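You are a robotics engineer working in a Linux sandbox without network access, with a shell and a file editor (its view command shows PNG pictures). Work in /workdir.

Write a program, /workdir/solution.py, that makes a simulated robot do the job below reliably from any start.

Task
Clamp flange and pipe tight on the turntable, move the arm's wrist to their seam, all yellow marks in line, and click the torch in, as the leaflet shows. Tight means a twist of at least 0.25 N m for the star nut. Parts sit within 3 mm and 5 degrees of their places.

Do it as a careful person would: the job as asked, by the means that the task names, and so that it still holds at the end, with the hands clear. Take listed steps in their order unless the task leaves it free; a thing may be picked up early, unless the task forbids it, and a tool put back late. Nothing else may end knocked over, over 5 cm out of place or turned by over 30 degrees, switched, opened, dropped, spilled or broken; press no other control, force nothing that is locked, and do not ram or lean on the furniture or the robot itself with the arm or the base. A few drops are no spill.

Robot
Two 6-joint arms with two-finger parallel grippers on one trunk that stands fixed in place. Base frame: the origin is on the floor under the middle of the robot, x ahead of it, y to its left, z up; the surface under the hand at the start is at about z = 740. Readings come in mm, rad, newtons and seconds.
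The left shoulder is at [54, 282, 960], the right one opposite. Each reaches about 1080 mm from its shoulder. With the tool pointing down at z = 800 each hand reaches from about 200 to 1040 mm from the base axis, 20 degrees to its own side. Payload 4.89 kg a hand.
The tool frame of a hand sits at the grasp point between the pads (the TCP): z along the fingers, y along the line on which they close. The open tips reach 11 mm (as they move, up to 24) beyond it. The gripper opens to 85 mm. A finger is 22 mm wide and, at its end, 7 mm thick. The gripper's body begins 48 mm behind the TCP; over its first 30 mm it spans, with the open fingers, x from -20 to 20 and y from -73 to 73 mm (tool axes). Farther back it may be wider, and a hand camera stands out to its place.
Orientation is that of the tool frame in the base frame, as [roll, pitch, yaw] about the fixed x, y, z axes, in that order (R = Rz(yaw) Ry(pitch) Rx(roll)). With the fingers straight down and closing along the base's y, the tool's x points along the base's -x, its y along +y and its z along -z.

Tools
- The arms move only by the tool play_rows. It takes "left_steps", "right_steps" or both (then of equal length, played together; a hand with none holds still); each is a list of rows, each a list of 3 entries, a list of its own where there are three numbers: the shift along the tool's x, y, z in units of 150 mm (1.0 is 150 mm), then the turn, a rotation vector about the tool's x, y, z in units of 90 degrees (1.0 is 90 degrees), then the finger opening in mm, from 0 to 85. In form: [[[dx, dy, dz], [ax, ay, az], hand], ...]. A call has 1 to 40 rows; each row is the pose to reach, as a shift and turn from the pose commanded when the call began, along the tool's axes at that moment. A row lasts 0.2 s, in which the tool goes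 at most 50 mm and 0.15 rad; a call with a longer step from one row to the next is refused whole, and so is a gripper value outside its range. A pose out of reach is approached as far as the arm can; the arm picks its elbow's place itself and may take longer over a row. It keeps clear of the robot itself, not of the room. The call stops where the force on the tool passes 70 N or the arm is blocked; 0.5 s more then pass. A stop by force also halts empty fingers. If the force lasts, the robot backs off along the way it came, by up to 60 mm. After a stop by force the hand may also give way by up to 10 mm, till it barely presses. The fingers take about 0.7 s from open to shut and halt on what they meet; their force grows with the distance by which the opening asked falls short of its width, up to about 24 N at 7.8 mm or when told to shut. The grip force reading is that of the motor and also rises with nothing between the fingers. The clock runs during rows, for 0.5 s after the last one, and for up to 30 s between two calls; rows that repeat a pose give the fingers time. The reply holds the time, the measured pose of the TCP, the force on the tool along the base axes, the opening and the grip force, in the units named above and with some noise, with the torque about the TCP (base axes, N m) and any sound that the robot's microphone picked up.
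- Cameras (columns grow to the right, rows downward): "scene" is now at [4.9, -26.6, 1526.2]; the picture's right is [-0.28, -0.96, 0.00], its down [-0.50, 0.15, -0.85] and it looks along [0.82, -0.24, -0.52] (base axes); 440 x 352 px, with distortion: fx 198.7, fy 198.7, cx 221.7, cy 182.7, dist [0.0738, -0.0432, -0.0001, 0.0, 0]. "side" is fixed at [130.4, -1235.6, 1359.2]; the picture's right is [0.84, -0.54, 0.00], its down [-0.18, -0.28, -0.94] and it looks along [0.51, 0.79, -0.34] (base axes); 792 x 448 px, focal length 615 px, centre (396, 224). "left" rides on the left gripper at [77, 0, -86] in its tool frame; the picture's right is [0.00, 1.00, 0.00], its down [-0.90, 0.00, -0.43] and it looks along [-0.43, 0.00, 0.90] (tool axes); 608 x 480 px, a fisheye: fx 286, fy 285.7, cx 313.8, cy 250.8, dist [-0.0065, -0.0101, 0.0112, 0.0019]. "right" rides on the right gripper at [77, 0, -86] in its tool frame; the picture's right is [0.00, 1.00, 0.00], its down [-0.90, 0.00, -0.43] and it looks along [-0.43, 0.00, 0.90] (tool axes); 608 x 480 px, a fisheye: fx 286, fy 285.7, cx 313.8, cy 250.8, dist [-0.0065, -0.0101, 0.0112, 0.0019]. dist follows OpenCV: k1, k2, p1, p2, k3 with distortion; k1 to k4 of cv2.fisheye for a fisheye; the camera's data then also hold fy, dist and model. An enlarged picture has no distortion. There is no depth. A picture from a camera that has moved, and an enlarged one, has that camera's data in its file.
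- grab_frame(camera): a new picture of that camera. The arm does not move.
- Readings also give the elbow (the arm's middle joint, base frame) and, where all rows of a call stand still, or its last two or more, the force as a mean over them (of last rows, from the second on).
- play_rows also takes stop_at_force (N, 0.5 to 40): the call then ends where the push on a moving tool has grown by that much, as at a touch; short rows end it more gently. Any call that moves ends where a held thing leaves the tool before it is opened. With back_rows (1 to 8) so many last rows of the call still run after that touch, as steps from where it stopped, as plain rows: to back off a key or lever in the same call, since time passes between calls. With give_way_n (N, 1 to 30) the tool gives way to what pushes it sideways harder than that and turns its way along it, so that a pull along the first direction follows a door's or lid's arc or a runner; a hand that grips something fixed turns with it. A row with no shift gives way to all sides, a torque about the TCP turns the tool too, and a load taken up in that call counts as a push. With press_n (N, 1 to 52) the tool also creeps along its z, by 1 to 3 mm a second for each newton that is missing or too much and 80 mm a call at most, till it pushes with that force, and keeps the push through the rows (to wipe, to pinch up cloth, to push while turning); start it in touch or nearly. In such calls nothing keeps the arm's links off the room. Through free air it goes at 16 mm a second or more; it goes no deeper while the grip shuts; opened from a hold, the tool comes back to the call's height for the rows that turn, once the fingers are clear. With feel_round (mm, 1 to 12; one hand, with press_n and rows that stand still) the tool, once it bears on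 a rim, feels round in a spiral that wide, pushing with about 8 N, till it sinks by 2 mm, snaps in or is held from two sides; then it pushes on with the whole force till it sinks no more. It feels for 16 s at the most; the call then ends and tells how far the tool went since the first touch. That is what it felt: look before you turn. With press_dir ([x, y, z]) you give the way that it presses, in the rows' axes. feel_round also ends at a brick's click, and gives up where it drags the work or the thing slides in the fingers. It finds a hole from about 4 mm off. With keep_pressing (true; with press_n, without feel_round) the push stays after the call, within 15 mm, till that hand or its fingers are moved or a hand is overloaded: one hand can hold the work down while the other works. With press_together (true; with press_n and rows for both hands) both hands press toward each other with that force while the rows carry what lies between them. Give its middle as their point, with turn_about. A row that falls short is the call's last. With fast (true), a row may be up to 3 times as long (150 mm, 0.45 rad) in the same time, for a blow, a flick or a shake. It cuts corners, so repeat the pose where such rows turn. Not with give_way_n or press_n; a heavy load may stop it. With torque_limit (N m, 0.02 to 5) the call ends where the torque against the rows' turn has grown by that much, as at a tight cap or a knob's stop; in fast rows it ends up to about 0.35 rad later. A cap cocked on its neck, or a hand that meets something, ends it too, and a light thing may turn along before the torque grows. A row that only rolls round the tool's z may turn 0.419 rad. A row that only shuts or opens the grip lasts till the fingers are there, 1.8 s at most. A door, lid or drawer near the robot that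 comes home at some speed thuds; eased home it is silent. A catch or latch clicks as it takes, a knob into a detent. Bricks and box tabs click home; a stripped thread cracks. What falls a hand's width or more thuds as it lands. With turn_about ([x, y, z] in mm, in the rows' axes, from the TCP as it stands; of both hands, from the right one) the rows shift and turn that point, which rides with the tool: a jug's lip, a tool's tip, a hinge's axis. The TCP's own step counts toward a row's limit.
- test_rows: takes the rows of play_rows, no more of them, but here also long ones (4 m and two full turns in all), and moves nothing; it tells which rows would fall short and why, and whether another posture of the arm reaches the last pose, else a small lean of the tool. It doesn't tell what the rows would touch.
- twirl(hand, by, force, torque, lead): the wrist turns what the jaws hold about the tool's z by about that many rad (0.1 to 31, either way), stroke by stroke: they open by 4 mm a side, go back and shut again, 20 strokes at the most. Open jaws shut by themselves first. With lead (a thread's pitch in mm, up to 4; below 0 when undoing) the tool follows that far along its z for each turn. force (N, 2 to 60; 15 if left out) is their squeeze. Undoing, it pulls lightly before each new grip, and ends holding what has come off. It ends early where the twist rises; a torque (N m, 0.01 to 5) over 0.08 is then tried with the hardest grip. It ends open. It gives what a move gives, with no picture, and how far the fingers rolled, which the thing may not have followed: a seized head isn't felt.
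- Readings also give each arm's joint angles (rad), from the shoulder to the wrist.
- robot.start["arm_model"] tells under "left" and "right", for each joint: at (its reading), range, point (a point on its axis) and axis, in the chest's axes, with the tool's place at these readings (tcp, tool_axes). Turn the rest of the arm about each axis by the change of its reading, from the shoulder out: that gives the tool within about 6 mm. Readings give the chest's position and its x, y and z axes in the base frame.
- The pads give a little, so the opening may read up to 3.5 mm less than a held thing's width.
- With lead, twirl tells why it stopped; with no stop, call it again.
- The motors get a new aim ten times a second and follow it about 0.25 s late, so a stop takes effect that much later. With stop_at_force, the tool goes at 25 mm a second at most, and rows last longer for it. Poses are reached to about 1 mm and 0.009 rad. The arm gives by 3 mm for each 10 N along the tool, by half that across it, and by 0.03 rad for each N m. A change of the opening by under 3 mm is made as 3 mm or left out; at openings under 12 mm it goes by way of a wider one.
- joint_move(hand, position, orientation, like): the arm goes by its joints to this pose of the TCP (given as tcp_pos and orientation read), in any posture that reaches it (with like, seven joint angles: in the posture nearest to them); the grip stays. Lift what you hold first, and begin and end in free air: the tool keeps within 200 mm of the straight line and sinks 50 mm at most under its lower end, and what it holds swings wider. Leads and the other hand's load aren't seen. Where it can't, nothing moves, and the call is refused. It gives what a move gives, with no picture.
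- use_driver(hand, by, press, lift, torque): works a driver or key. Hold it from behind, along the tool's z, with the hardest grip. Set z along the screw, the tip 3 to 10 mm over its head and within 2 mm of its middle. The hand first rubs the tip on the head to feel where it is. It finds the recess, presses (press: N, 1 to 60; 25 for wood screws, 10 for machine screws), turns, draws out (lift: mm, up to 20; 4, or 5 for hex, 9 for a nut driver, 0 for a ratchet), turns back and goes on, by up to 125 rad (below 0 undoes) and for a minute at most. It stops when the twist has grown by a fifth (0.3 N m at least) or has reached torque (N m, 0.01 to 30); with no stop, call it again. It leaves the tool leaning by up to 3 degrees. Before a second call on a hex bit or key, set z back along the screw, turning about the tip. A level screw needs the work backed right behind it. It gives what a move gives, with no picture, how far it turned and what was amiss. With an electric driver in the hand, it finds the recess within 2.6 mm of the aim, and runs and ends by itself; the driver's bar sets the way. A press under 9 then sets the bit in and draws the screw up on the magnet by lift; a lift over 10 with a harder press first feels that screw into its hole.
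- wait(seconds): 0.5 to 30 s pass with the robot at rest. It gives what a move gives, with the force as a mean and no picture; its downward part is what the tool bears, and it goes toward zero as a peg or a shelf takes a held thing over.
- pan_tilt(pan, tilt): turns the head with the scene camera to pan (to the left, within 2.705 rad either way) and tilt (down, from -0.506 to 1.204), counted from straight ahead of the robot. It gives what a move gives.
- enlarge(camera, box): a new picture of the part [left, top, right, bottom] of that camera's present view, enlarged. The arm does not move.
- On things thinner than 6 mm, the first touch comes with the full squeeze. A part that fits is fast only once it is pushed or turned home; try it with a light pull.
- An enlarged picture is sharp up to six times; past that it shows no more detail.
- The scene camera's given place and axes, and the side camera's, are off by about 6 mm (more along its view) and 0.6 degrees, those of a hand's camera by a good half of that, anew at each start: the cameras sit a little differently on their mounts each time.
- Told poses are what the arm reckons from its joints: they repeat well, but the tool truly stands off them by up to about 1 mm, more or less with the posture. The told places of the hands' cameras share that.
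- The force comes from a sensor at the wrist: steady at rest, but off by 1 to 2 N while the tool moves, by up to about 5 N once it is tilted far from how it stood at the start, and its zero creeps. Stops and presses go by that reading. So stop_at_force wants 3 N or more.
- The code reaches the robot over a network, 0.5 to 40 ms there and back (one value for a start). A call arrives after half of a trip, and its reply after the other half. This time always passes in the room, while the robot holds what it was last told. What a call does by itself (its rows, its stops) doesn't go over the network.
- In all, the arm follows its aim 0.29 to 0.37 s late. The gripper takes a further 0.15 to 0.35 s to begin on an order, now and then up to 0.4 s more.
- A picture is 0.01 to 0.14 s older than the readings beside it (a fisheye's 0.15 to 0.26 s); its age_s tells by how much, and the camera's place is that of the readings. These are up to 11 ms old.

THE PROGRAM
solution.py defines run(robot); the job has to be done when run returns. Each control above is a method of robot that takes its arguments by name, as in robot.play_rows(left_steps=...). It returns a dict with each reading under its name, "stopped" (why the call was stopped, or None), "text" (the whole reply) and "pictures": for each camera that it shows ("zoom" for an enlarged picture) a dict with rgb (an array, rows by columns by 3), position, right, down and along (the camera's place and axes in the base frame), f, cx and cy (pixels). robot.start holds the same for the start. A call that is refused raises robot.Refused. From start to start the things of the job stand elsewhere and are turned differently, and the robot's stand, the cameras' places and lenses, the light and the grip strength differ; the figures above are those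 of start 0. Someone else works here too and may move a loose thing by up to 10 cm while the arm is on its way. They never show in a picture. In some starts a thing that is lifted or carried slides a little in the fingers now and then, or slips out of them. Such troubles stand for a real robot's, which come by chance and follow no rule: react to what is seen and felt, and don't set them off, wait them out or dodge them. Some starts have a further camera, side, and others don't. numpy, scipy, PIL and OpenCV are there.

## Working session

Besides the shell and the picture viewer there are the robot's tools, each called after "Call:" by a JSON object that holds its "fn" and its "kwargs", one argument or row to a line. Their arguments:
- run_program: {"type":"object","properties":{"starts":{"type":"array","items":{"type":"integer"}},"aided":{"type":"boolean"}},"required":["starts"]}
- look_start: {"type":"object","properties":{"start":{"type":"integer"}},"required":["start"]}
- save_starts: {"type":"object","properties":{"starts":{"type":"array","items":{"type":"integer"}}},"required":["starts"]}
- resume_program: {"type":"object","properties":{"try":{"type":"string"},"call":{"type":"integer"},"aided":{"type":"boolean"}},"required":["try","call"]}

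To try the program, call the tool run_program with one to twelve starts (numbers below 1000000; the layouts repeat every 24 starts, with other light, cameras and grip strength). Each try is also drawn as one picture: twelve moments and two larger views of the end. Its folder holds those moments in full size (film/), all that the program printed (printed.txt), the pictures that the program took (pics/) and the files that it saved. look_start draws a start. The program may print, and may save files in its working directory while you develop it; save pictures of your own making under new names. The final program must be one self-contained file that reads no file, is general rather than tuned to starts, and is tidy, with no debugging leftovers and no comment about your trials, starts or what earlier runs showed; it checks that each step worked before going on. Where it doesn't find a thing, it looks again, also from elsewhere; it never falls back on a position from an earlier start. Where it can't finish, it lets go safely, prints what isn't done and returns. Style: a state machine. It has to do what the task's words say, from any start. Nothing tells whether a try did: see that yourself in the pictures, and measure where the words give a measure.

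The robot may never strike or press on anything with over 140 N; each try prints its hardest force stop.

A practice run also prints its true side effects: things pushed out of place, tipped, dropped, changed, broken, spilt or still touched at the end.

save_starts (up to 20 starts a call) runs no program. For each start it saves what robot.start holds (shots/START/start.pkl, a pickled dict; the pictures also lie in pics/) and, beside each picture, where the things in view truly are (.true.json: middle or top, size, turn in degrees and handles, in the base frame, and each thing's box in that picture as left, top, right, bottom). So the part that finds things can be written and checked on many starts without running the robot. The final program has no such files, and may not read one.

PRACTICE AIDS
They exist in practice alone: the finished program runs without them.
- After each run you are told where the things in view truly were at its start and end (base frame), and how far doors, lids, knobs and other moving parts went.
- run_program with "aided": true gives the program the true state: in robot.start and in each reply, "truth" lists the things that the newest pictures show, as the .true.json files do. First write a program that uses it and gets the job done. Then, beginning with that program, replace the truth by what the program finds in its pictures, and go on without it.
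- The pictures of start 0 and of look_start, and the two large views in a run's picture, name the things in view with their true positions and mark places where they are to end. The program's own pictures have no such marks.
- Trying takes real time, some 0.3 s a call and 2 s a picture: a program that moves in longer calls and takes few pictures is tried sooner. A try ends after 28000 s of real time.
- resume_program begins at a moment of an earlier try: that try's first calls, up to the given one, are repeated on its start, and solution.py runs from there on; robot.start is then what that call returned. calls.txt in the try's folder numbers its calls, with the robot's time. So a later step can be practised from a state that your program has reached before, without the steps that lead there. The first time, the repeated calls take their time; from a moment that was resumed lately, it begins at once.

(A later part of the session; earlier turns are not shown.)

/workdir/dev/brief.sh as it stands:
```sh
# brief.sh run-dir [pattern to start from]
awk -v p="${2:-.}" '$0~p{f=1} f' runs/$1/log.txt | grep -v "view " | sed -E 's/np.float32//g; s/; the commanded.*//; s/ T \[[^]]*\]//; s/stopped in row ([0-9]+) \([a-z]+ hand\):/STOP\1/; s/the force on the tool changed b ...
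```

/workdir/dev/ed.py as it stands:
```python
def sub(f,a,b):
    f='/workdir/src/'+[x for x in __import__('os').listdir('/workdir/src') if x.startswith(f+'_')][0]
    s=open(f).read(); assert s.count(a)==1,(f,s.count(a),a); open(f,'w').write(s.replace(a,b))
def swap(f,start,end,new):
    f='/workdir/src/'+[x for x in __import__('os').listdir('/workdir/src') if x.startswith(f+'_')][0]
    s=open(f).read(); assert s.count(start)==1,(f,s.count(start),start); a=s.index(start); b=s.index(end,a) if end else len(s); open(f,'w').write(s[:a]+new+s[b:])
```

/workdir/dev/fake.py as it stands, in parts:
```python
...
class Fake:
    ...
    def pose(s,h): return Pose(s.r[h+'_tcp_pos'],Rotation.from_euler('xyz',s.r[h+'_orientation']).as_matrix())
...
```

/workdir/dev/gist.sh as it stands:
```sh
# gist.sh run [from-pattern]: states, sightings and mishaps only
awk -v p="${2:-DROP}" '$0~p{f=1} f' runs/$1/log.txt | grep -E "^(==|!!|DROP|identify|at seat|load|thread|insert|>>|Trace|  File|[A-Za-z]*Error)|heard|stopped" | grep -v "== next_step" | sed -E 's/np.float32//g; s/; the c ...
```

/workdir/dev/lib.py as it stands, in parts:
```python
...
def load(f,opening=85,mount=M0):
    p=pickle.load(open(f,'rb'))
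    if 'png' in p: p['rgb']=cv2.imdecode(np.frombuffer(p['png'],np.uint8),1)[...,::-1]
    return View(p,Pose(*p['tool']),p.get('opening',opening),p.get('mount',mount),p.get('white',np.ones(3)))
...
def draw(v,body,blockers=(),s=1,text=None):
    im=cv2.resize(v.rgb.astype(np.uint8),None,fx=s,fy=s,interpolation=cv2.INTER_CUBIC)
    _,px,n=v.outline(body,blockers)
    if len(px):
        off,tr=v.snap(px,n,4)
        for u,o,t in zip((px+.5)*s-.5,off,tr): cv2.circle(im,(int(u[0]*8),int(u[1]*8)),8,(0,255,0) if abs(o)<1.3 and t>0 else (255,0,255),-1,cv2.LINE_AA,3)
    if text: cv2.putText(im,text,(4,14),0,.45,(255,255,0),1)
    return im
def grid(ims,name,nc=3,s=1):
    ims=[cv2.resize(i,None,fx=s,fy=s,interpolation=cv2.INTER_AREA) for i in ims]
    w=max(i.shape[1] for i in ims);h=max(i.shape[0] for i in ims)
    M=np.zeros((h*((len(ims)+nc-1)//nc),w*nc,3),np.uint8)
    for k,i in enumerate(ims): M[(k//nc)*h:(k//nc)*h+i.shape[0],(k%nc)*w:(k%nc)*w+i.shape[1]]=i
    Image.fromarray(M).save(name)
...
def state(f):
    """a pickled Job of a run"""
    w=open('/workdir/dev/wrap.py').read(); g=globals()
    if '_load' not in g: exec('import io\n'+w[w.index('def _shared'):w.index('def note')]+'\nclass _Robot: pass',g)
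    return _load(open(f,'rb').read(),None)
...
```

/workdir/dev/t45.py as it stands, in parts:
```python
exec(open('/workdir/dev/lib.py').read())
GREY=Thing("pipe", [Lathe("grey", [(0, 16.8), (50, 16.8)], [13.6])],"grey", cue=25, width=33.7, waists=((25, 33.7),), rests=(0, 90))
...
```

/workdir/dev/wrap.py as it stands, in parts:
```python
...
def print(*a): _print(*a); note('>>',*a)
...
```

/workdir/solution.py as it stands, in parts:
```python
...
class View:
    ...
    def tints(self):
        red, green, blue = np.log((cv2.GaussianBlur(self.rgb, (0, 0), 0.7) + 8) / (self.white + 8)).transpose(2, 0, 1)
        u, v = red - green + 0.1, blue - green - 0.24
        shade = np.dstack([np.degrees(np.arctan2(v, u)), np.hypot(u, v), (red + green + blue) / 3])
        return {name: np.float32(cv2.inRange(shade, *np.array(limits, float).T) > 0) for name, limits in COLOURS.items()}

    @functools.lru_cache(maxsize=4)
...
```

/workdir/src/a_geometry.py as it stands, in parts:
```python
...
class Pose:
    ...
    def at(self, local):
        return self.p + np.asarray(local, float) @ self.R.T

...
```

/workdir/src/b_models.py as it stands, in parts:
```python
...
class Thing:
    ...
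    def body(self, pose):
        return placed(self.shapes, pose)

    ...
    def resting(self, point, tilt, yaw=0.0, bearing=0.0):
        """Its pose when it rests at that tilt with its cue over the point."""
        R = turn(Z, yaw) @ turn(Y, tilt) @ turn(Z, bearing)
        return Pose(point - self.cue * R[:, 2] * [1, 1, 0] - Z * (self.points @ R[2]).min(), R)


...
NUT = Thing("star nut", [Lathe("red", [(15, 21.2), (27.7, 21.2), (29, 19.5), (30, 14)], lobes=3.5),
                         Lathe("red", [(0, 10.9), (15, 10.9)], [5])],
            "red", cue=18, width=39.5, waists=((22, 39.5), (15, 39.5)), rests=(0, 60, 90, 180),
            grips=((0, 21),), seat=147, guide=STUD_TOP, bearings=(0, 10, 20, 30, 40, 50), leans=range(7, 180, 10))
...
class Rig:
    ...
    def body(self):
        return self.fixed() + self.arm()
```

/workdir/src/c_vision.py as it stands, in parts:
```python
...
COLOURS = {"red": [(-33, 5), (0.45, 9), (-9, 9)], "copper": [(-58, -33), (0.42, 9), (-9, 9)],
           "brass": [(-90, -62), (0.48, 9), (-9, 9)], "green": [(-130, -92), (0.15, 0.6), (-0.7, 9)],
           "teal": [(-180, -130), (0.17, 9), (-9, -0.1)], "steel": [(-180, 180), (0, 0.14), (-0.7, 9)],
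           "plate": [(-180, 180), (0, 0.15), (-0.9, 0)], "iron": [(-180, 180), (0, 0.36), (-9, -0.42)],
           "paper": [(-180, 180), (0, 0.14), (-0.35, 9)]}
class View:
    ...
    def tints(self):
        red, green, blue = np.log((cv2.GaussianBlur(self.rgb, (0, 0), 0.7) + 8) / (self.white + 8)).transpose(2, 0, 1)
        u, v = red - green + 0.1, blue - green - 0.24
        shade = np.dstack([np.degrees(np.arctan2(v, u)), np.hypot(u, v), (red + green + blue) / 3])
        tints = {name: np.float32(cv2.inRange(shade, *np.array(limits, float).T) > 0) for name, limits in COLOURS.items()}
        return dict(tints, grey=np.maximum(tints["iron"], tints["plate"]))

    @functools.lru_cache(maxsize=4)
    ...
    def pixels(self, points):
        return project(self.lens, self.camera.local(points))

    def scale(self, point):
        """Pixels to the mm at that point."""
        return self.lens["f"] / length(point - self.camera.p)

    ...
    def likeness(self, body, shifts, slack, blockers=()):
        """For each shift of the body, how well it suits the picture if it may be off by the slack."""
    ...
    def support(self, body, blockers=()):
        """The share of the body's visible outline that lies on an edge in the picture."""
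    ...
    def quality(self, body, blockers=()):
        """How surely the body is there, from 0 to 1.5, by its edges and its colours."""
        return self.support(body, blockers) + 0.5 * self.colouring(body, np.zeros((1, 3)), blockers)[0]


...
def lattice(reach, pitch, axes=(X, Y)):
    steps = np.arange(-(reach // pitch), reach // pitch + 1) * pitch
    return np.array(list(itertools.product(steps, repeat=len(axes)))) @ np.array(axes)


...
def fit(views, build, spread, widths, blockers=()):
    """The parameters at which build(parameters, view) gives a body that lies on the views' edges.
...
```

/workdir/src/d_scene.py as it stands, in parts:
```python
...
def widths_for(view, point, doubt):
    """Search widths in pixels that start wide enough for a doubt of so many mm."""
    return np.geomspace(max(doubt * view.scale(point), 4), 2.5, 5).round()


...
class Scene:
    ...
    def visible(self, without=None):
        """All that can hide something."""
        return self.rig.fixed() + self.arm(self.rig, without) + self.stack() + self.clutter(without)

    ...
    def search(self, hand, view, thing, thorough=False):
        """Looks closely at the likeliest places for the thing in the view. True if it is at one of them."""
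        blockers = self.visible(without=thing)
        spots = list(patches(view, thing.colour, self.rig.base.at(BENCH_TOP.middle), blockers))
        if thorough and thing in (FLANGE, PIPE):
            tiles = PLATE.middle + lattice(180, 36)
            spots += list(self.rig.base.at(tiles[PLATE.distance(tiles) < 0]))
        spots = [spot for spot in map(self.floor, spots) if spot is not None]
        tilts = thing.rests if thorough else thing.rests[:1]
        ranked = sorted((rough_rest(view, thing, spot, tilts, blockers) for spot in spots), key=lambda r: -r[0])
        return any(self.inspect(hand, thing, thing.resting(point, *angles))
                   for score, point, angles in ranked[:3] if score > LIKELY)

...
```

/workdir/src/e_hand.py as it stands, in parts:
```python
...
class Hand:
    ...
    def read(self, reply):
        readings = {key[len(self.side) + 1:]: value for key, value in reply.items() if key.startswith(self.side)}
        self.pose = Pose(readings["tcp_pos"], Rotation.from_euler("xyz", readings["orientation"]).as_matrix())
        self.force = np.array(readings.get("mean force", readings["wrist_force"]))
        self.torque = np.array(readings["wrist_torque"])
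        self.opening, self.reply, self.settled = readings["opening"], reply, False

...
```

```bash
cd /workdir && python - <<'EOF'
exec(open('dev/ed.py').read())
sub('c','''        tints = {name: np.float32(cv2.inRange(shade, *np.array(limits, float).T) > 0) for name, limits in COLOURS.items()}
        return dict(tints, grey=np.maximum(tints["iron"], tints["plate"]))
''','''        return {name: np.float32(cv2.inRange(shade, *np.array(limits, float).T) > 0) for name, limits in COLOURS.items()}
''')
sub('d','ranked[:3] if score','ranked[:5 if thorough else 3] if score')
EOF
for s in 0 6 7; do echo "=== $s"; sh dev/gist.sh 021_start$s DROP 130 | grep -v "heard: click" | grep -vE "^(load|thread|== (thread|check_seat|recover|pick))" | head -70; done
```

```text
=== 0
DROP mandrel row 6 of 12 [759.4 -91.7 205. ]
 53   66.0 r [ 797.2 -117.1  228.5] z [0.41, 0.07, -0.91] q6 2 F [-0.7  1.1 -0.1] op 49.2 heard: thud
!! mishap the mandrel slipped out
== find mandrel call 56
identify mandrel [0.66, 1.19, 0.5] [ 726.6 -183.   765.8] [ 0.3  0.9 -0.4]
== approach mandrel call 60
identify mandrel [0.6, 1.27, 0.67] [ 727.6 -183.4  765.6] [ 0.3  0.9 -0.4]
== set_down mandrel call 67
 70   94.0 r [ 676.6 -203.6   37.5] z [0.0, 0.62, -0.79] q6 -98 F [ 0.8  1.4 -0.7] op 47.6 STOP7 
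== approach mandrel call 72
identify mandrel [0.54, 1.13, 0.43] [ 680.6 -196.1  765.1] [-0.1  0.9 -0.4]
== set_down mandrel call 79
 82  118.6 r [ 658.6 -180.4   38.6] z [0.86, -0.0, -0.5] q6 8 F [-1.2  3.1 -3.8] op 26.0 STOP7 
== approach mandrel call 84
identify mandrel [1.3, 0.58, 0.52] [ 673.8 -180.7  740.1] [0. 0. 1.]
at seat mandrel 1.29 [0.5 0.3 1.1] [0.001, -0.003, 1.0]
== approach flange call 100
identify flange [1.32, 0.34] [851.6  43.6 740.1] [-0. -0.  1.]
DROP flange row 6 of 13 [827.  -65.4 191.2]
108  159.8 r [ 817.3 -107.9  224.3] z [0.42, 0.08, -0.9] q6 2 F [-0.5  1.6 -0.4] op 80.8 heard: thud
!! mishap the flange slipped out
at seat flange 0.35 [-0.2 -0.2 14.3] [0.0, 0.002, 1.0]
at seat flange 0.48 [ 0.   0.4 19.2] [-0.348, -0.137, 0.927]
== find flange call 114
identify flange [1.02, 0.62] [807.8 164.3 740. ] [-0. -0.  1.]
== approach flange call 118
identify flange [1.27, 0.32] [808.4 163.8 740.1] [-0. -0.  1.]
at seat flange 1.36 [ 0.3 -0.2  0.9] [0.004, -0.001, 1.0]
== approach pipe call 134
identify pipe [1.45, 0.63] [717.9  58.5 740. ] [ 0. -0.  1.]
DROP pipe row 4 of 11 [772.6 -47.2 179.2]
142  219.9 r [795.4 -89.  209.8] z [0.19, 0.05, -0.98] q6 1 F [-0.1  1.3 -0.2] op 56.0 heard: thud
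!! mishap the pipe slipped out
at seat pipe 0.31 [ 0.2  0.1 21.9] [-0.001, -0.002, 1.0]
at seat pipe 0.53 [ 5.3 -9.   8.5] [-0.12, -0.196, 0.973]
== find pipe call 148
identify pipe [0.69, 0.58] [902.1 -77.4 748. ] [-0. -0.  1.]
identify pipe [0.71, 0.57] [903.4 -77.5 748. ] [-0. -0.  1.]
identify pipe [0.36, 0.99] [778.   34.7 756.6] [-0. -1. -0.]
== approach pipe call 154
identify pipe [0.57, 1.38] [777.  -16.2 757.7] [ 0.  1. -0.]
== set_down pipe call 161
164  259.4 r [770.3  24.4  33.6] z [0.75, 0.43, -0.5] q6 -5 F [-0.8  3.6 -1.7] op 32.8 STOP7 
== approach pipe call 166
identify pipe [1.44, 0.59] [780.6  30.  740. ] [ 0. -0.  1.]
at seat pipe 1.44 [ 0.4  0.4 -0.1] [-0.0, -0.001, 1.0]
== approach washer call 182
identify washer [1.36, 0.61] [984.2  38.7 740.1] [-0. -0.  1.]
== set_down washer call 190
DROP washer row 1 of 6 [922.6  37.6  87.3]
!! mishap the washer slipped out
== find washer call 194
identify washer [1.3, 0.89] [935.9  37.8 740. ] [-0. -0.  1.]
== approach washer call 199
identify washer [1.33, 0.7] [936.1  36.6 740.1] [-0. -0.  1.]
at seat washer 1.27 [0.3 0.2 0.7] [0.002, -0.003, 1.0]
== approach star nut call 215
identify star nut [1.43, 0.76, 0.75, 0.53] [796.8 250.2 740. ] [ 0. -0.  1.]
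== set_down star nut call 222
DROP star nut row 1 of 4 [749.6 208.3  88.9]
!! mishap the star nut slipped out
== find star nut call 226
identify star nut [0.7, 0.74, 0.81, 0.66] [769.8 214.8 760.4] [-0.5 -0.8  0.1]
identify star nut [0.77, 0.72, 0.8, 0.64] [770.1 208.4 761.7] [-0.7 -0.7 -0. ]
identify star nut [0.65, 0.93, 0.74, 0.63] [755.6 211.5 750.7] [ 0.  -0.9  0.5]
identify star nut [0.78, 0.81, 0.84, 0.68] [767.2 218.4 760.4] [-0.3 -1.   0. ]
at seat star nut 0.25 [ 0.2  0.1 18.1] [0.006, 0.003, 1.0]
== find star nut call 250
identify star nut [0.78, 0.77, 0.8, 0.66] [770.3 208.  762. ] [-0.7 -0.7 -0.1]
identify star nut [0.81, 1.24, 0.78, 0.69] [747.9 207.6 749.8] [ 0.8 -0.4  0.5]
=== 6
DROP mandrel row 2 of 13 [851.3  87.6 170. ]
 53   68.2 r [845.6  64.  180.4] z [0.41, 0.11, -0.91] q6 9 F [-0.3  0.8  0.7] op 48.8 heard: thud
!! mishap the mandrel slipped out
== find mandrel call 56
identify mandrel [1.3, 0.87, 0.7] [850.4  98.9 740. ] [0. 0. 1.]
== approach mandrel call 60
identify mandrel [1.34, 0.75, 0.57] [850.1  98.  740.1] [ 0. -0.  1.]
at seat mandrel 1.34 [ 0.3 -0.2  0.8] [0.002, -0.003, 1.0]
== approach flange call 76
identify flange [1.32, 0.32] [ 675.5 -139.6  740. ] [-0. -0.  1.]
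DROP flange row 3 of 12 [ 712.9 -123.5  147.1]
 84  114.9 r [ 754.1 -105.8  184.8] z [0.41, 0.09, -0.91] q6 2 F [0.9 0.2 1. ] op 80.5 heard: thud
!! mishap the flange slipped out
at seat flange 0.38 [-0.2 -0.1 15.6] [0.004, -0.001, 1.0]
at seat flange 0.47 [-0.2 -0.2 19.2] [-0.372, -0.145, 0.917]
== find flange call 90
identify flange [1.31, 0.53] [ 712.4 -121.4  740. ] [ 0. -0.  1.]
== approach flange call 94
identify flange [1.32, 0.63] [ 712.7 -122.1  740. ] [-0. -0.  1.]
102  149.5 r [ 708.7 -124.   181.8] z [0.42, 0.11, -0.9] q6 -1 F [0.5 0.1 0.1] op 30.8 STOP4 the held thing left the tool
!! mishap the flange slipped out
at seat flange 0.31 [-0.  -0.3 14.7] [-0.001, 0.001, 1.0]
at seat flange 0.38 [-0.7  1.8 18.3] [-0.273, -0.299, 0.915]
== find flange call 107
identify flange [1.03, 0.52] [ 711. -122.  740.] [ 0. -0.  1.]
== approach flange call 112
identify flange [1.31, 0.66] [ 711.  -123.1  740. ] [ 0. -0.  1.]
at seat flange 1.23 [-0.1  0.5  0.9] [0.002, -0.001, 1.0]
== approach pipe call 129
identify pipe [1.46, 0.64] [662.5 218.1 740. ] [-0.  0.  1.]
DROP pipe row 2 of 12 [700.2 142.7 132.7]
!! mishap the pipe slipped out
== find pipe call 140
identify pipe [1.49, 0.57] [699.2 148.5 740. ] [ 0. -0.  1.]
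== approach pipe call 144
identify pipe [1.45, 0.69] [699.2 147.2 740. ] [ 0. -0.  1.]
at seat pipe 1.42 [0.4 0.3 0.4] [-0.003, -0.003, 1.0]
== approach washer call 160
identify washer [1.41, 0.74] [837.9 189.5 740. ] [0. 0. 1.]
DROP washer row 1 of 14 [830. 138. 115.]
!! mishap the washer slipped out
at seat washer 0.27 [ 0.1 -0.2  5.1] [-0.003, -0.003, 1.0]
== find washer call 174
identify washer [1.34, 0.91] [826.3 142.7 740. ] [-0. -0.  1.]
== approach washer call 178
identify washer [1.37, 0.74] [826.5 142.4 740. ] [0. 0. 1.]
190  301.6 r [818.5 -80.6 163.3] z [0.19, 0.08, -0.98] q6 -5 F [0.6 0.7 1.2] op 39.2 STOP8 
at seat washer 1.43 [0.2 0.3 1.3] [0.006, -0.001, 1.0]
== approach star nut call 194
identify star nut [1.5, 0.77, 0.63, 0.6] [691.9   4.3 740. ] [ 0. -0.  1.]
DROP star nut row 2 of 10 [691.9   4.3 170. ]
202  318.9 r [712.7  -9.5 175.8] z [0.0, -0.0, -1.0] q6 7 F [ 0.4  0.5 -0.8] op 62.0 heard: thud
!! mishap the star nut slipped out
at seat star nut 0.24 [-0.   0.   8.5] [0.002, 0.002, 1.0]
== find star nut call 208
identify star nut [1.17, 0.78, 0.82, 0.91] [726.5 -47.8 740. ] [-0.  0.  1.]
== approach star nut call 212
identify star nut [0.93, 0.7, 0.77, 0.85] [726.5 -49.6 740. ] [ 0. -0.  1.]
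identify star nut [0.88, 0.73, 0.81, 0.83] [726.8 -48.3 740. ] [0. 0. 1.]
== find star nut call 217
identify star nut [0.93, 0.91, 0.79, 0.82] [726.9 -44.1 740. ] [-0.  0.  1.]
identify star nut [0.88, 0.8, 0.94, 0.8] [733.2 -34.  760.3] [-0.2 -1.   0.1]
identify star nut [0.98, 0.9, 0.81, 0.78] [729.2 -51.2 740. ] [-0. -0.  1.]
== approach star nut call 231
identify star nut [0.99, 0.79, 0.78, 0.85] [727.  -50.1 740. ] [ 0. -0.  1.]
!! mishap the right hand didn't get through: None
== set_down star nut call 245
== approach star nut call 250
identify star nut [0.9, 0.8, 0.62, 1.16] [674.6 -98.3 770. ] [ 0.  0. -1.]
identify star nut [0.87, 0.8, 0.78, 1.22] [674.6 -98.1 770. ] [ 0. -0. -1.]
=== 7
DROP mandrel row 2 of 13 [847.6  95.9 170. ]
 53   70.4 r [842.9  70.7 180.5] z [0.41, 0.11, -0.9] q6 10 F [0.  0.4 0.3] op 49.1 heard: thud
!! mishap the mandrel slipped out
== find mandrel call 56
identify mandrel [1.32, 0.86, 0.71] [849.8  98.  740. ] [0. 0. 1.]
== approach mandrel call 60
identify mandrel [1.39, 0.77, 0.59] [849.7  97.5 740. ] [ 0. -0.  1.]
at seat mandrel 1.32 [-0.2  0.2  0.7] [0.002, -0.002, 1.0]
== approach flange call 76
identify flange [0.07, 0.17] [680.6 -58.  769.2] [1.  0.3 0. ]
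identify flange [1.41, 0.39] [ 639.5 -100.5  740. ] [ 0. -0.  1.]
identify flange [1.34, 0.41] [ 639.6 -100.2  740. ] [0. 0. 1.]
DROP flange row 7 of 11 [813.8 -82.  240. ]
 89  123.2 r [813.9 -82.1 222.8] z [0.41, 0.07, -0.91] q6 5 F [-0.5 -0.1  1. ] op 80.8 heard: thud
!! mishap the flange slipped out
at seat flange 0.8 [-0.3 -0.6 15.3] [-0.006, 0.001, 1.0]
at seat flange 1.47 [ 0.7  0.3 23.5] [0.331, -0.268, 0.905]
== approach flange call 95
at seat flange 0.66 [ 0.8  0.2 15.1] [0.01, 0.009, 1.0]
at seat flange 1.44 [ 1.6 -0.1 23.4] [0.332, -0.263, 0.906]
at seat flange 1.34 [0.  0.8 0.9] [0.004, 0.0, 1.0]
== approach pipe call 111
identify pipe [1.34, 0.68] [812.6 237.1 740. ] [-0.  0.  1.]
DROP pipe row 10 of 14 [813.6 -55.  228.5]
!! mishap the pipe slipped out
at seat pipe 0.35 [ 0.3 -0.4 21.8] [0.005, -0.011, 1.0]
at seat pipe 0.6 [-1.  -3.3 12.2] [-0.341, -0.21, 0.916]
== find pipe call 125
identify pipe [0.55, 0.5] [901.3 -28.4 748. ] [0. 0. 1.]
identify pipe [0.73, 0.54] [901.2 -28.5 748. ] [-0. -0.  1.]
identify pipe [0.76, 0.51] [902.1 -28.4 748. ] [-0. -0.  1.]
identify pipe [0.72, 0.84] [ 882.4 -427.6  758.5] [-1. -0. -0.]
identify pipe [0.15, 0.51] [ 927.7 -291.   765.1] [-0.  1. -0.]
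identify pipe [0.53, 0.52] [579.1 355.  740. ] [-0. -0.  1.]
identify pipe [0.5, 0.64] [804.5  88.5 758. ] [ 0. -1. -0.]
identify pipe [0.74, 0.75] [ 925.  -294.3  764.8] [-0. -1.  0.]
identify pipe [0.76, 0.63] [ 902.2 -328.9  748. ] [-0.  0.  1.]
identify pipe [0.46, 0.62] [806.4  38.9 756.8] [-0.  1.  0.]
identify pipe [0.67, 0.73] [ 877.2 -445.2  756.7] [-0.9  0.5 -0. ]
identify pipe [0.61, 0.48] [896.9 -41.7 748. ] [ 0. -0.  1.]
identify pipe [0.63, 0.65] [ 931.8 -347.2  764.7] [-0.  1.  0.]
identify pipe [0.73, 0.47] [ 810.2 -157.9  748. ] [-0. -0.  1.]
identify pipe [0.55, 0.57] [ 744.3 -327.8  764.7] [ 1.  -0.   0.1]
at seat pipe 0.33 [-0.3  0.   9.5] [0.002, 0.002, 1.0]
at seat pipe 0.78 [ 7.9 -8.6 15.7] [-0.204, -0.306, 0.93]
== find pipe call 160
identify pipe [0.67, 0.81] [ 831.8 -428.4  756.7] [1. 0. 0.]
identify pipe [0.24, 0.53] [ 927.2 -240.5  765. ] [ 0. -1. -0.]
identify pipe [0.52, 1.13] [805.7  89.6 756.5] [ 0.1 -1.  -0. ]
== approach pipe call 167
identify pipe [0.46, 1.19] [808.9  38.2 756.2] [-0.1  1.   0. ]
== set_down pipe call 175
178  298.7 r [764.8  79.3  32.6] z [0.87, -0.0, -0.5] q6 19 F [-0.4  0.2  0. ] op 33.1 STOP7 
== approach pipe call 180
identify pipe [1.47, 0.68] [780.1  79.4 740. ] [-0.  0.  1.]
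at seat pipe 1.36 [0.3 0.6 0.1] [-0.002, 0.0, 1.0]
== approach washer call 196
identify washer [1.44, 0.7] [ 692.7 -196.6  740. ] [0. 0. 1.]
DROP washer row 3 of 10 [ 690.5 -197.2  170. ]
204  340.9 r [ 733.  -158.1  182. ] z [0.2, 0.05, -0.98] q6 -6 F [-0.4  0.2  0.3] op 61.9 heard: thud
!! mishap the washer slipped out
at seat washer 0.25 [0.4 0.1 4. ] [0.016, 0.007, 1.0]
== find washer call 210
identify washer [1.29, 0.56] [ 696.  -210.8  740. ] [-0. -0.  1.]
== approach washer call 214
identify washer [1.46, 0.76] [ 696.8 -210.7  740. ] [0. 0. 1.]
at seat washer 1.41 [0.5 0.8 0.5] [0.008, -0.001, 1.0]
== approach star nut call 230
identify star nut [1.49, 0.8, 0.69, 0.6] [682.   43.4 740. ] [ 0. -0.  1.]
DROP star nut row 1 of 11 [682.   43.4 143.2]
```

```bash
cd /workdir && grep -B1 "identify star nut" runs/021_start0/log.txt | grep -v "^--" | paste - - | cut -c1-150; grep -B1 "identify star nut" runs/021_start6/log.txt | grep -v "^--" | paste - - | cut -c1-150;  sh dev/brief.sh 021_start6 "approach star nut call 231" | head -40
```

```text
       view 45 look_at right	identify star nut [1.42, 0.81, 0.84, 0.76] [796.2 251.1 740. ] [0. 0. 1.]
       view 218 look_at right	identify star nut [1.43, 0.76, 0.75, 0.53] [796.8 250.2 740. ] [ 0. -0.  1.]
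       view 230 look_at right	identify star nut [0.7, 0.74, 0.81, 0.66] [769.8 214.8 760.4] [-0.5 -0.8  0.1]
       view 235 look_at left	identify star nut [0.77, 0.72, 0.8, 0.64] [770.1 208.4 761.7] [-0.7 -0.7 -0. ]
       view 240 look_at right	identify star nut [0.65, 0.93, 0.74, 0.63] [755.6 211.5 750.7] [ 0.  -0.9  0.5]
       view 244 look_at right	identify star nut [0.78, 0.81, 0.84, 0.68] [767.2 218.4 760.4] [-0.3 -1.   0. ]
       view 255 look_at left	identify star nut [0.78, 0.77, 0.8, 0.66] [770.3 208.  762. ] [-0.7 -0.7 -0.1]
       view 260 look_at right	identify star nut [0.81, 1.24, 0.78, 0.69] [747.9 207.6 749.8] [ 0.8 -0.4  0.5]
       view 263 look_at right	identify star nut [0.62, 0.93, 0.51, 0.62] [747.6 204.3 750.3] [ 0.8 -0.4  0.5]
       view 265 look_at right	identify star nut [0.61, 1.1, 0.63, 0.66] [747.3 204.2 750.3] [ 0.8 -0.4  0.5]
       view 277 look_at right	identify star nut [1.49, 0.78, 0.66, 0.6] [709.2 170.  740. ] [0. 0. 1.]
       view 45 look_at right	identify star nut [1.48, 0.81, 0.73, 0.77] [691.5   5.  740. ] [ 0. -0.  1.]
       view 197 look_at right	identify star nut [1.5, 0.77, 0.63, 0.6] [691.9   4.3 740. ] [ 0. -0.  1.]
       view 212 look_at right	identify star nut [1.17, 0.78, 0.82, 0.91] [726.5 -47.8 740. ] [-0.  0.  1.]
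       view 215 look_at right	identify star nut [0.93, 0.7, 0.77, 0.85] [726.5 -49.6 740. ] [ 0. -0.  1.]
       view 217 look_at right	identify star nut [0.88, 0.73, 0.81, 0.83] [726.8 -48.3 740. ] [0. 0. 1.]
       view 222 look_at left	identify star nut [0.93, 0.91, 0.79, 0.82] [726.9 -44.1 740. ] [-0.  0.  1.]
       view 227 look_at right	identify star nut [0.88, 0.8, 0.94, 0.8] [733.2 -34.  760.3] [-0.2 -1.   0.1]
       view 231 look_at right	identify star nut [0.98, 0.9, 0.81, 0.78] [729.2 -51.2 740. ] [-0. -0.  1.]
       view 234 look_at right	identify star nut [0.99, 0.79, 0.78, 0.85] [727.  -50.1 740. ] [ 0. -0.  1.]
       view 253 look_at right	identify star nut [0.9, 0.8, 0.62, 1.16] [674.6 -98.3 770. ] [ 0.  0. -1.]
       view 256 look_at right	identify star nut [0.87, 0.8, 0.78, 1.22] [674.6 -98.1 770. ] [ 0. -0. -1.]
       view 268 look_at right	identify star nut [0.68, 0.47, 0.33, 0.51] [653.6 -84.2 740. ] [0. 0. 1.]
       view 270 look_at right	identify star nut [0.77, 1.14, 0.35, 0.62] [646.9 -96.8 748.8] [-0.1  0.8  0.5]
       view 273 look_at right	identify star nut [0.74, 1.12, 0.64, 0.52] [646.8 -96.3 749.6] [-0.1  0.8  0.5]
       view 285 look_at right	identify star nut [1.48, 0.78, 0.62, 0.6] [640.5 -94.9 740. ] [0. 0. 1.]
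== approach star nut call 231
232  366.8 r [728.9 -52.1  90.1] z [0.0, -0.0, -1.0] q6 18 F [-1.1  0.2  0.1] op 62.5 
233  367.8 r [728.9 -52.2  90. ] z [0.0, -0.0, -1.0] q6 18 F [-0.5  0.4  0.1] op 62.5 
identify star nut [0.99, 0.79, 0.78, 0.85] [727.  -50.1 740. ] [ 0. -0.  1.]
235  371.4 r [726.8 -50.6  90.1] z [0.0, -0.0, -1.0] q6 19 F [0.  0.1 0.4] op 62.5 
== pick star nut call 235
236  374.4 r [727.2 -50.4  29.8] z [-0.0, -0.0, -1.0] q6 19 F [0.9 0.1 0.1] op 62.5 
237  376.7 r [727.1 -50.4  29.9] z [0.0, -0.0, -1.0] q6 19 F [0.5 0.3 0. ] op 39.5 
238  378.1 r [727.5 -50.4  90.1] z [0.0, -0.0, -1.0] q6 19 F [ 0.4  0.9 -1.3] op 39.5 
== thread star nut call 238
239  380.4 r [820.1 -80.7 208.2] z [-0.0, -0.0, -1.0] q6 5 F [ 0.4  0.5 -0.5] op 39.5 
240  381.4 r [820.  -80.8 207.9] z [-0.0, -0.0, -1.0] q6 5 F [-0.1  0.3 -0.4] op 39.5 
load star nut [1.14, 0.89, 1.28, 0.72, 1.26, 0.75, 1.07] moved [-11.   -0.7   8.6] [ -0.  -15.2   0.1] mate [0.7 0.4 0.2]
242  384.3 r [816.8 -81.5 218.2] z [-0.2, -0.03, -0.98] q6 1 F [-0.4 -0.4 -0.5] op 39.5 
243  385.3 r [816.9 -81.4 217.8] z [-0.2, -0.03, -0.98] q6 1 F [ 0.1  0.2 -0.4] op 39.5 
load star nut [1.3, 1.25, 1.26, 0.89, 1.07, 0.66, 1.03] moved [-0.3  0.3 -0.5] [-0.3 -0.5 -0.1] mate [0.6 0.4 0.1]
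245  387.8 r [817.5 -80.9 219.3] z [-0.22, -0.04, -0.97] q6 2 F [ 0.3  0.7 -0.5] op 39.5 right hand out of reach, approached as far as the arm can: row 1 (row 1: joint 3 
!! mishap the right hand didn't get through: None
== recover star nut call 245
== set_down star nut call 245
246  390.2 r [674.5 -96.1  98.8] z [-0.27, -0.03, -0.96] q6 12 F [-0.2  0.3 -0.3] op 39.5 
247  391.2 r [674.4 -96.   60.6] z [-0.27, -0.03, -0.96] q6 12 F [-0.7  0.6 -0.5] op 39.5 
248  393.3 r [674.8 -95.9  34.6] z [-0.27, -0.03, -0.96] q6 12 F [ 0.5 -0.4 -0.4] op 39.5 
249  394.5 r [674.8 -95.9  34.6] z [-0.27, -0.03, -0.96] q6 12 F [ 0.4 -0.4 -0.4] op 57.2 
250  395.7 r [674.5 -96.1  98.7] z [-0.27, -0.03, -0.96] q6 12 F [ 0.   0.4 -0.7] op 57.2 
== next_step star nut call 250
== approach star nut call 250
251  397.0 r [675.3 -96.7  89.2] z [0.0, -0.0, -1.0] q6 2 F [0.  0.3 0.1] op 62.5 
252  398.0 r [675.2 -96.6  89.4] z [0.0, -0.0, -1.0] q6 2 F [-0.1  0.5 -0.1] op 62.5 
identify star nut [0.9, 0.8, 0.62, 1.16] [674.6 -98.3 770. ] [ 0.  0. -1.]
254  403.6 r [674.6 -86.3  82. ] z [0.02, -0.87, -0.5] q6 -40 F [0.5 0.4 0.2] op 62.5 
255  404.6 r [674.7 -86.5  81.9] z [0.02, -0.87, -0.5] q6 -40 F [0.2 0.1 0.2] op 62.5 
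identify star nut [0.87, 0.8, 0.78, 1.22] [674.6 -98.1 770. ] [ 0. -0. -1.]
257  407.3 r [675.  -86.5  82.1] z [-0.0, -0.87, -0.5] q6 -38 F [ 0.   0.2 -0.3] op 62.5 
== pick star nut call 257
258  410.3 r [674.9 -86.4  21.4] z [-0.0, -0.87, -0.5] q6 -38 F [0.4 0.6 0.8] op 62.5 
259  412.3 r [674.9 -86.4  21.5] z [-0.0, -0.87, -0.5] q6 -38 F [0.1 0.5 0.6] op 39.5 
260  413.8 r [674.8 -86.2  81.8] z [-0.0, -0.87, -0.5] q6 -38 F [ 0.1  1.4 -0.5] op 39.5 
== set_down star nut call 260
261  419.1 r [ 664.1 -102.9   85.1] z [0.75, 0.43, -0.5] q6 -10 F [0.5 0.1 0.1] op 39.5 
```

```bash
cd /workdir && python - <<'EOF'
exec(open('/workdir/dev/lib.py').read())
ims=[]
for r,n in (('0',230),('0',235),('0',240),('0',260),('6',212),('6',215),('6',222),('6',234),('6',241),('6',244),('6',253),('6',273)):
    v=load(f'runs/021_start{r}/v{n:03d}.pkl'); im=cv2.resize(v.rgb.astype(np.uint8),(360,360)); cv2.putText(im,f'{r}:{n}',(4,14),0,.5,(255,255,0),1); ims.append(im)
grid(ims,'my/drop21b.png',4)
EOF
```

```text
(no output)
```

View /workdir/my/drop21b.png

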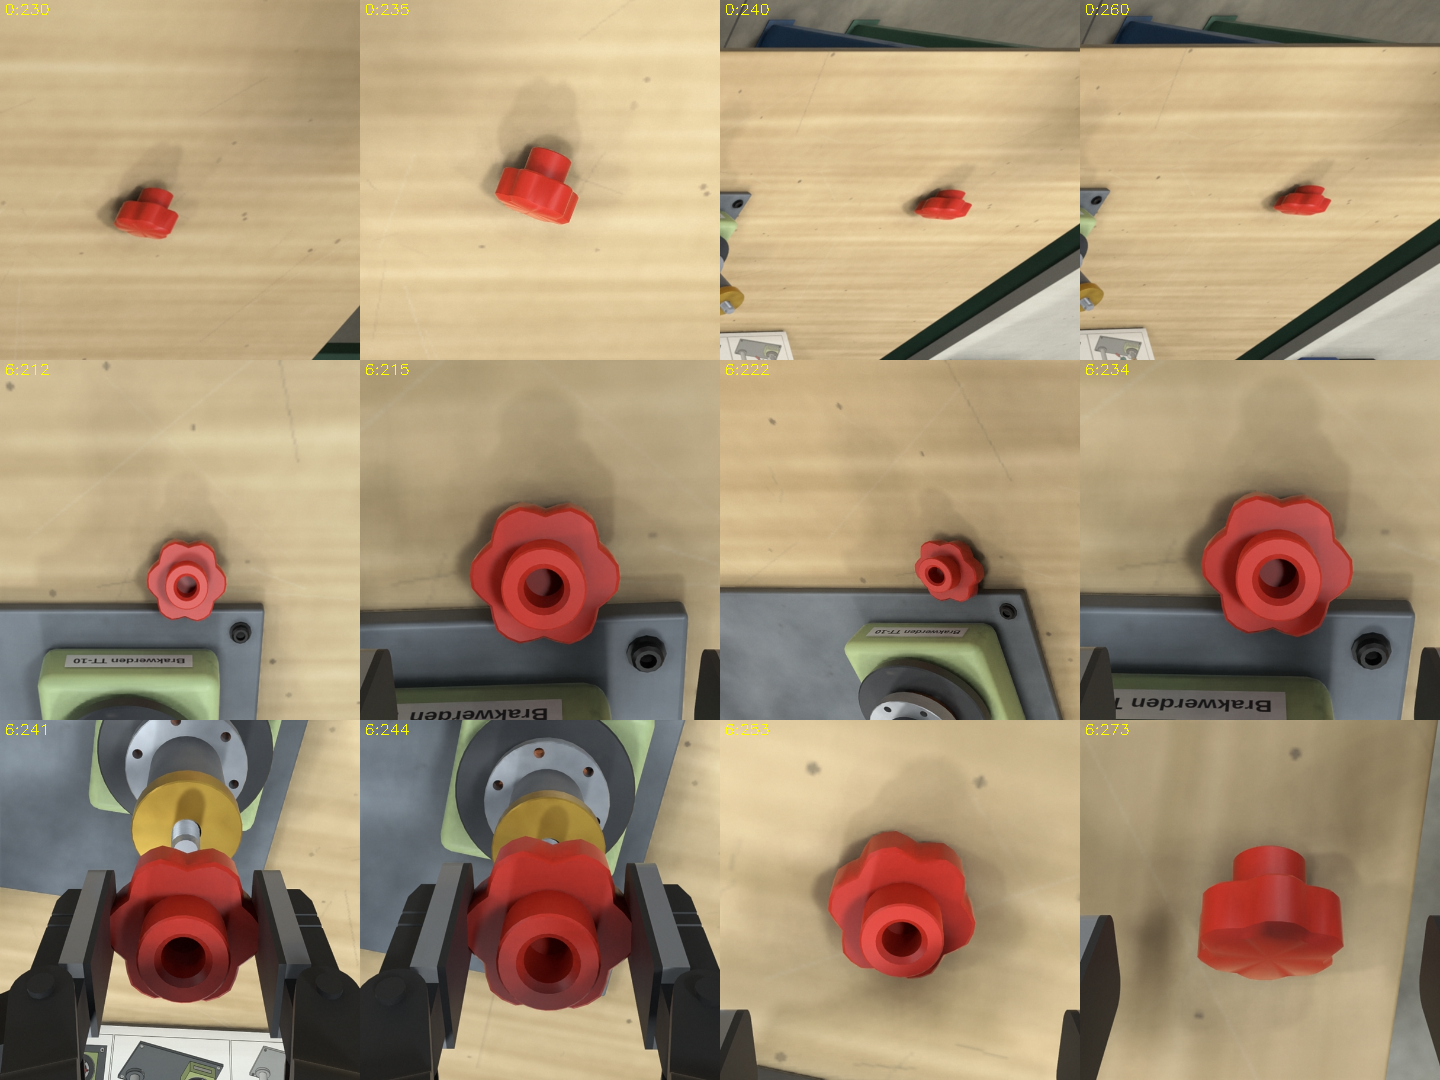

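```bash
cd /workdir && cat > dev/t46.py <<'EOF'
exec(open('/workdir/dev/lib.py').read())
J=state('runs/021_start0/s226_find.pkl'); sc=J.scene; bl=sc.visible(NUT); ims=[]
for n in (230,235,244,255,263,265):
    v=load(f'runs/021_start0/v{n}.pkl'); spot=np.array([762,197,740.])
    res=[]
    for yaw in range(0,360,15):
        for b in NUT.bearings:
            sh=lattice(22,2); s=v.likeness(NUT.body(NUT.resting(spot,60,yaw,b)),sh,1.5,bl); res.append((round(float(s.max()),2),yaw,b,sh[s.argmax()][:2].tolist()))
    res.sort(reverse=True); print(n,res[:5],[r for r in res if r[1] in (330,345)][:2])
    for r in (res[0],[r for r in res if r[1] in (330,345)][0]):
        point=spot+[*r[3],0]; angles=np.array([60,r[1],r[2]])
        x=fit([v],lambda x,_:NUT.body(NUT.resting(point+x[:3],*angles+x[3:])),[3,3,1,3,6,6],widths_for(v,point,4),bl); pose=NUT.resting(point+x[:3],*angles+x[3:])
        print('   ',x,round(v.support(NUT.body(pose),bl),2),round(v.quality(NUT.body(pose),bl),2))
        im=draw(v,NUT.body(pose),bl,2); c=(v.pixels(pose.at(NUT.middle)[None])[0]*2).astype(int); h=int(v.scale(pose.p)*2*36); ims.append(cv2.resize(im[max(c[1]-h,0):c[1]+h,max(c[0]-h,0):c[0]+h],(360,360)))
grid(ims,'my/t46.png',4)
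EOF
OMP_NUM_THREADS=1 python dev/t46.py
```

```text
230 [(0.96, 240, 20, [-4.0, 0.0]), (0.93, 330, 50, [0.0, 2.0]), (0.92, 330, 0, [0.0, 2.0]), (0.91, 225, 30, [-4.0, -2.0]), (0.91, 210, 40, [0.0, -2.0])] [(0.93, 330, 50, [0.0, 2.0]), (0.92, 330, 0, [0.0, 2.0])]
    [ 0.54  0.44  0.04  0.6   1.57 -0.79] 0.33 0.83
    [-0.02  0.19  0.06 -3.52  3.01 -7.4 ] 0.67 1.17
235 [(0.98, 210, 0, [-2.0, 4.0]), (0.96, 330, 20, [0.0, 0.0]), (0.94, 330, 30, [0.0, 0.0]), (0.94, 210, 30, [0.0, 2.0]), (0.93, 225, 10, [0.0, 2.0])] [(0.96, 330, 20, [0.0, 0.0]), (0.94, 330, 30, [0.0, 0.0])]
    [ 0.66  0.74  0.08  0.42 -0.59  2.04] 0.33 0.81
    [ 0.04  0.45  0.07 -2.49  4.36  1.08] 0.66 1.16
244 [(0.98, 255, 20, [-2.0, 0.0]), (0.96, 255, 30, [0.0, 2.0]), (0.96, 240, 40, [0.0, 2.0]), (0.95, 330, 40, [0.0, 2.0]), (0.95, 255, 40, [0.0, 2.0])] [(0.95, 330, 40, [0.0, 2.0]), (0.93, 330, 50, [0.0, 4.0])]
    [ 0.96 -0.39 -0.04  0.39  2.84  1.88] 0.39 0.89
    [-0.63  0.64 -0.06 -1.81  4.96  0.08] 0.85 1.35
255 [(0.99, 210, 0, [-2.0, 4.0]), (0.95, 330, 30, [0.0, 0.0]), (0.94, 225, 10, [-2.0, 2.0]), (0.92, 330, 40, [0.0, 0.0]), (0.92, 330, 20, [0.0, 0.0])] [(0.95, 330, 30, [0.0, 0.0]), (0.92, 330, 40, [0.0, 0.0])]
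    [ 0.72  1.12  0.08  0.45 -1.64  3.84] 0.38 0.86
    [ 0.44  0.69  0.14 -2.98  5.29 -1.12] 0.64 1.14
263 [(1.04, 330, 40, [0.0, 0.0]), (1.04, 330, 30, [0.0, 0.0]), (1.04, 330, 20, [0.0, 0.0]), (1.01, 330, 10, [0.0, 0.0]), (1.0, 330, 50, [0.0, 0.0])] [(1.04, 330, 40, [0.0, 0.0]), (1.04, 330, 30, [0.0, 0.0])]
    [-0.47  0.79  0.25 -1.99  5.36 -2.01] 0.71 1.21
    [-0.47  0.79  0.25 -1.99  5.36 -2.01] 0.71 1.21
265 [(1.04, 330, 40, [0.0, 0.0]), (1.04, 330, 30, [0.0, 0.0]), (1.04, 330, 20, [0.0, 0.0]), (1.02, 330, 10, [0.0, 0.0]), (1.0, 330, 50, [0.0, 0.0])] [(1.04, 330, 40, [0.0, 0.0]), (1.04, 330, 30, [0.0, 0.0])]
    [-0.7   0.8   0.47 -1.92  5.36 -0.48] 0.74 1.24
    [-0.7   0.8   0.47 -1.92  5.36 -0.48] 0.74 1.24
```

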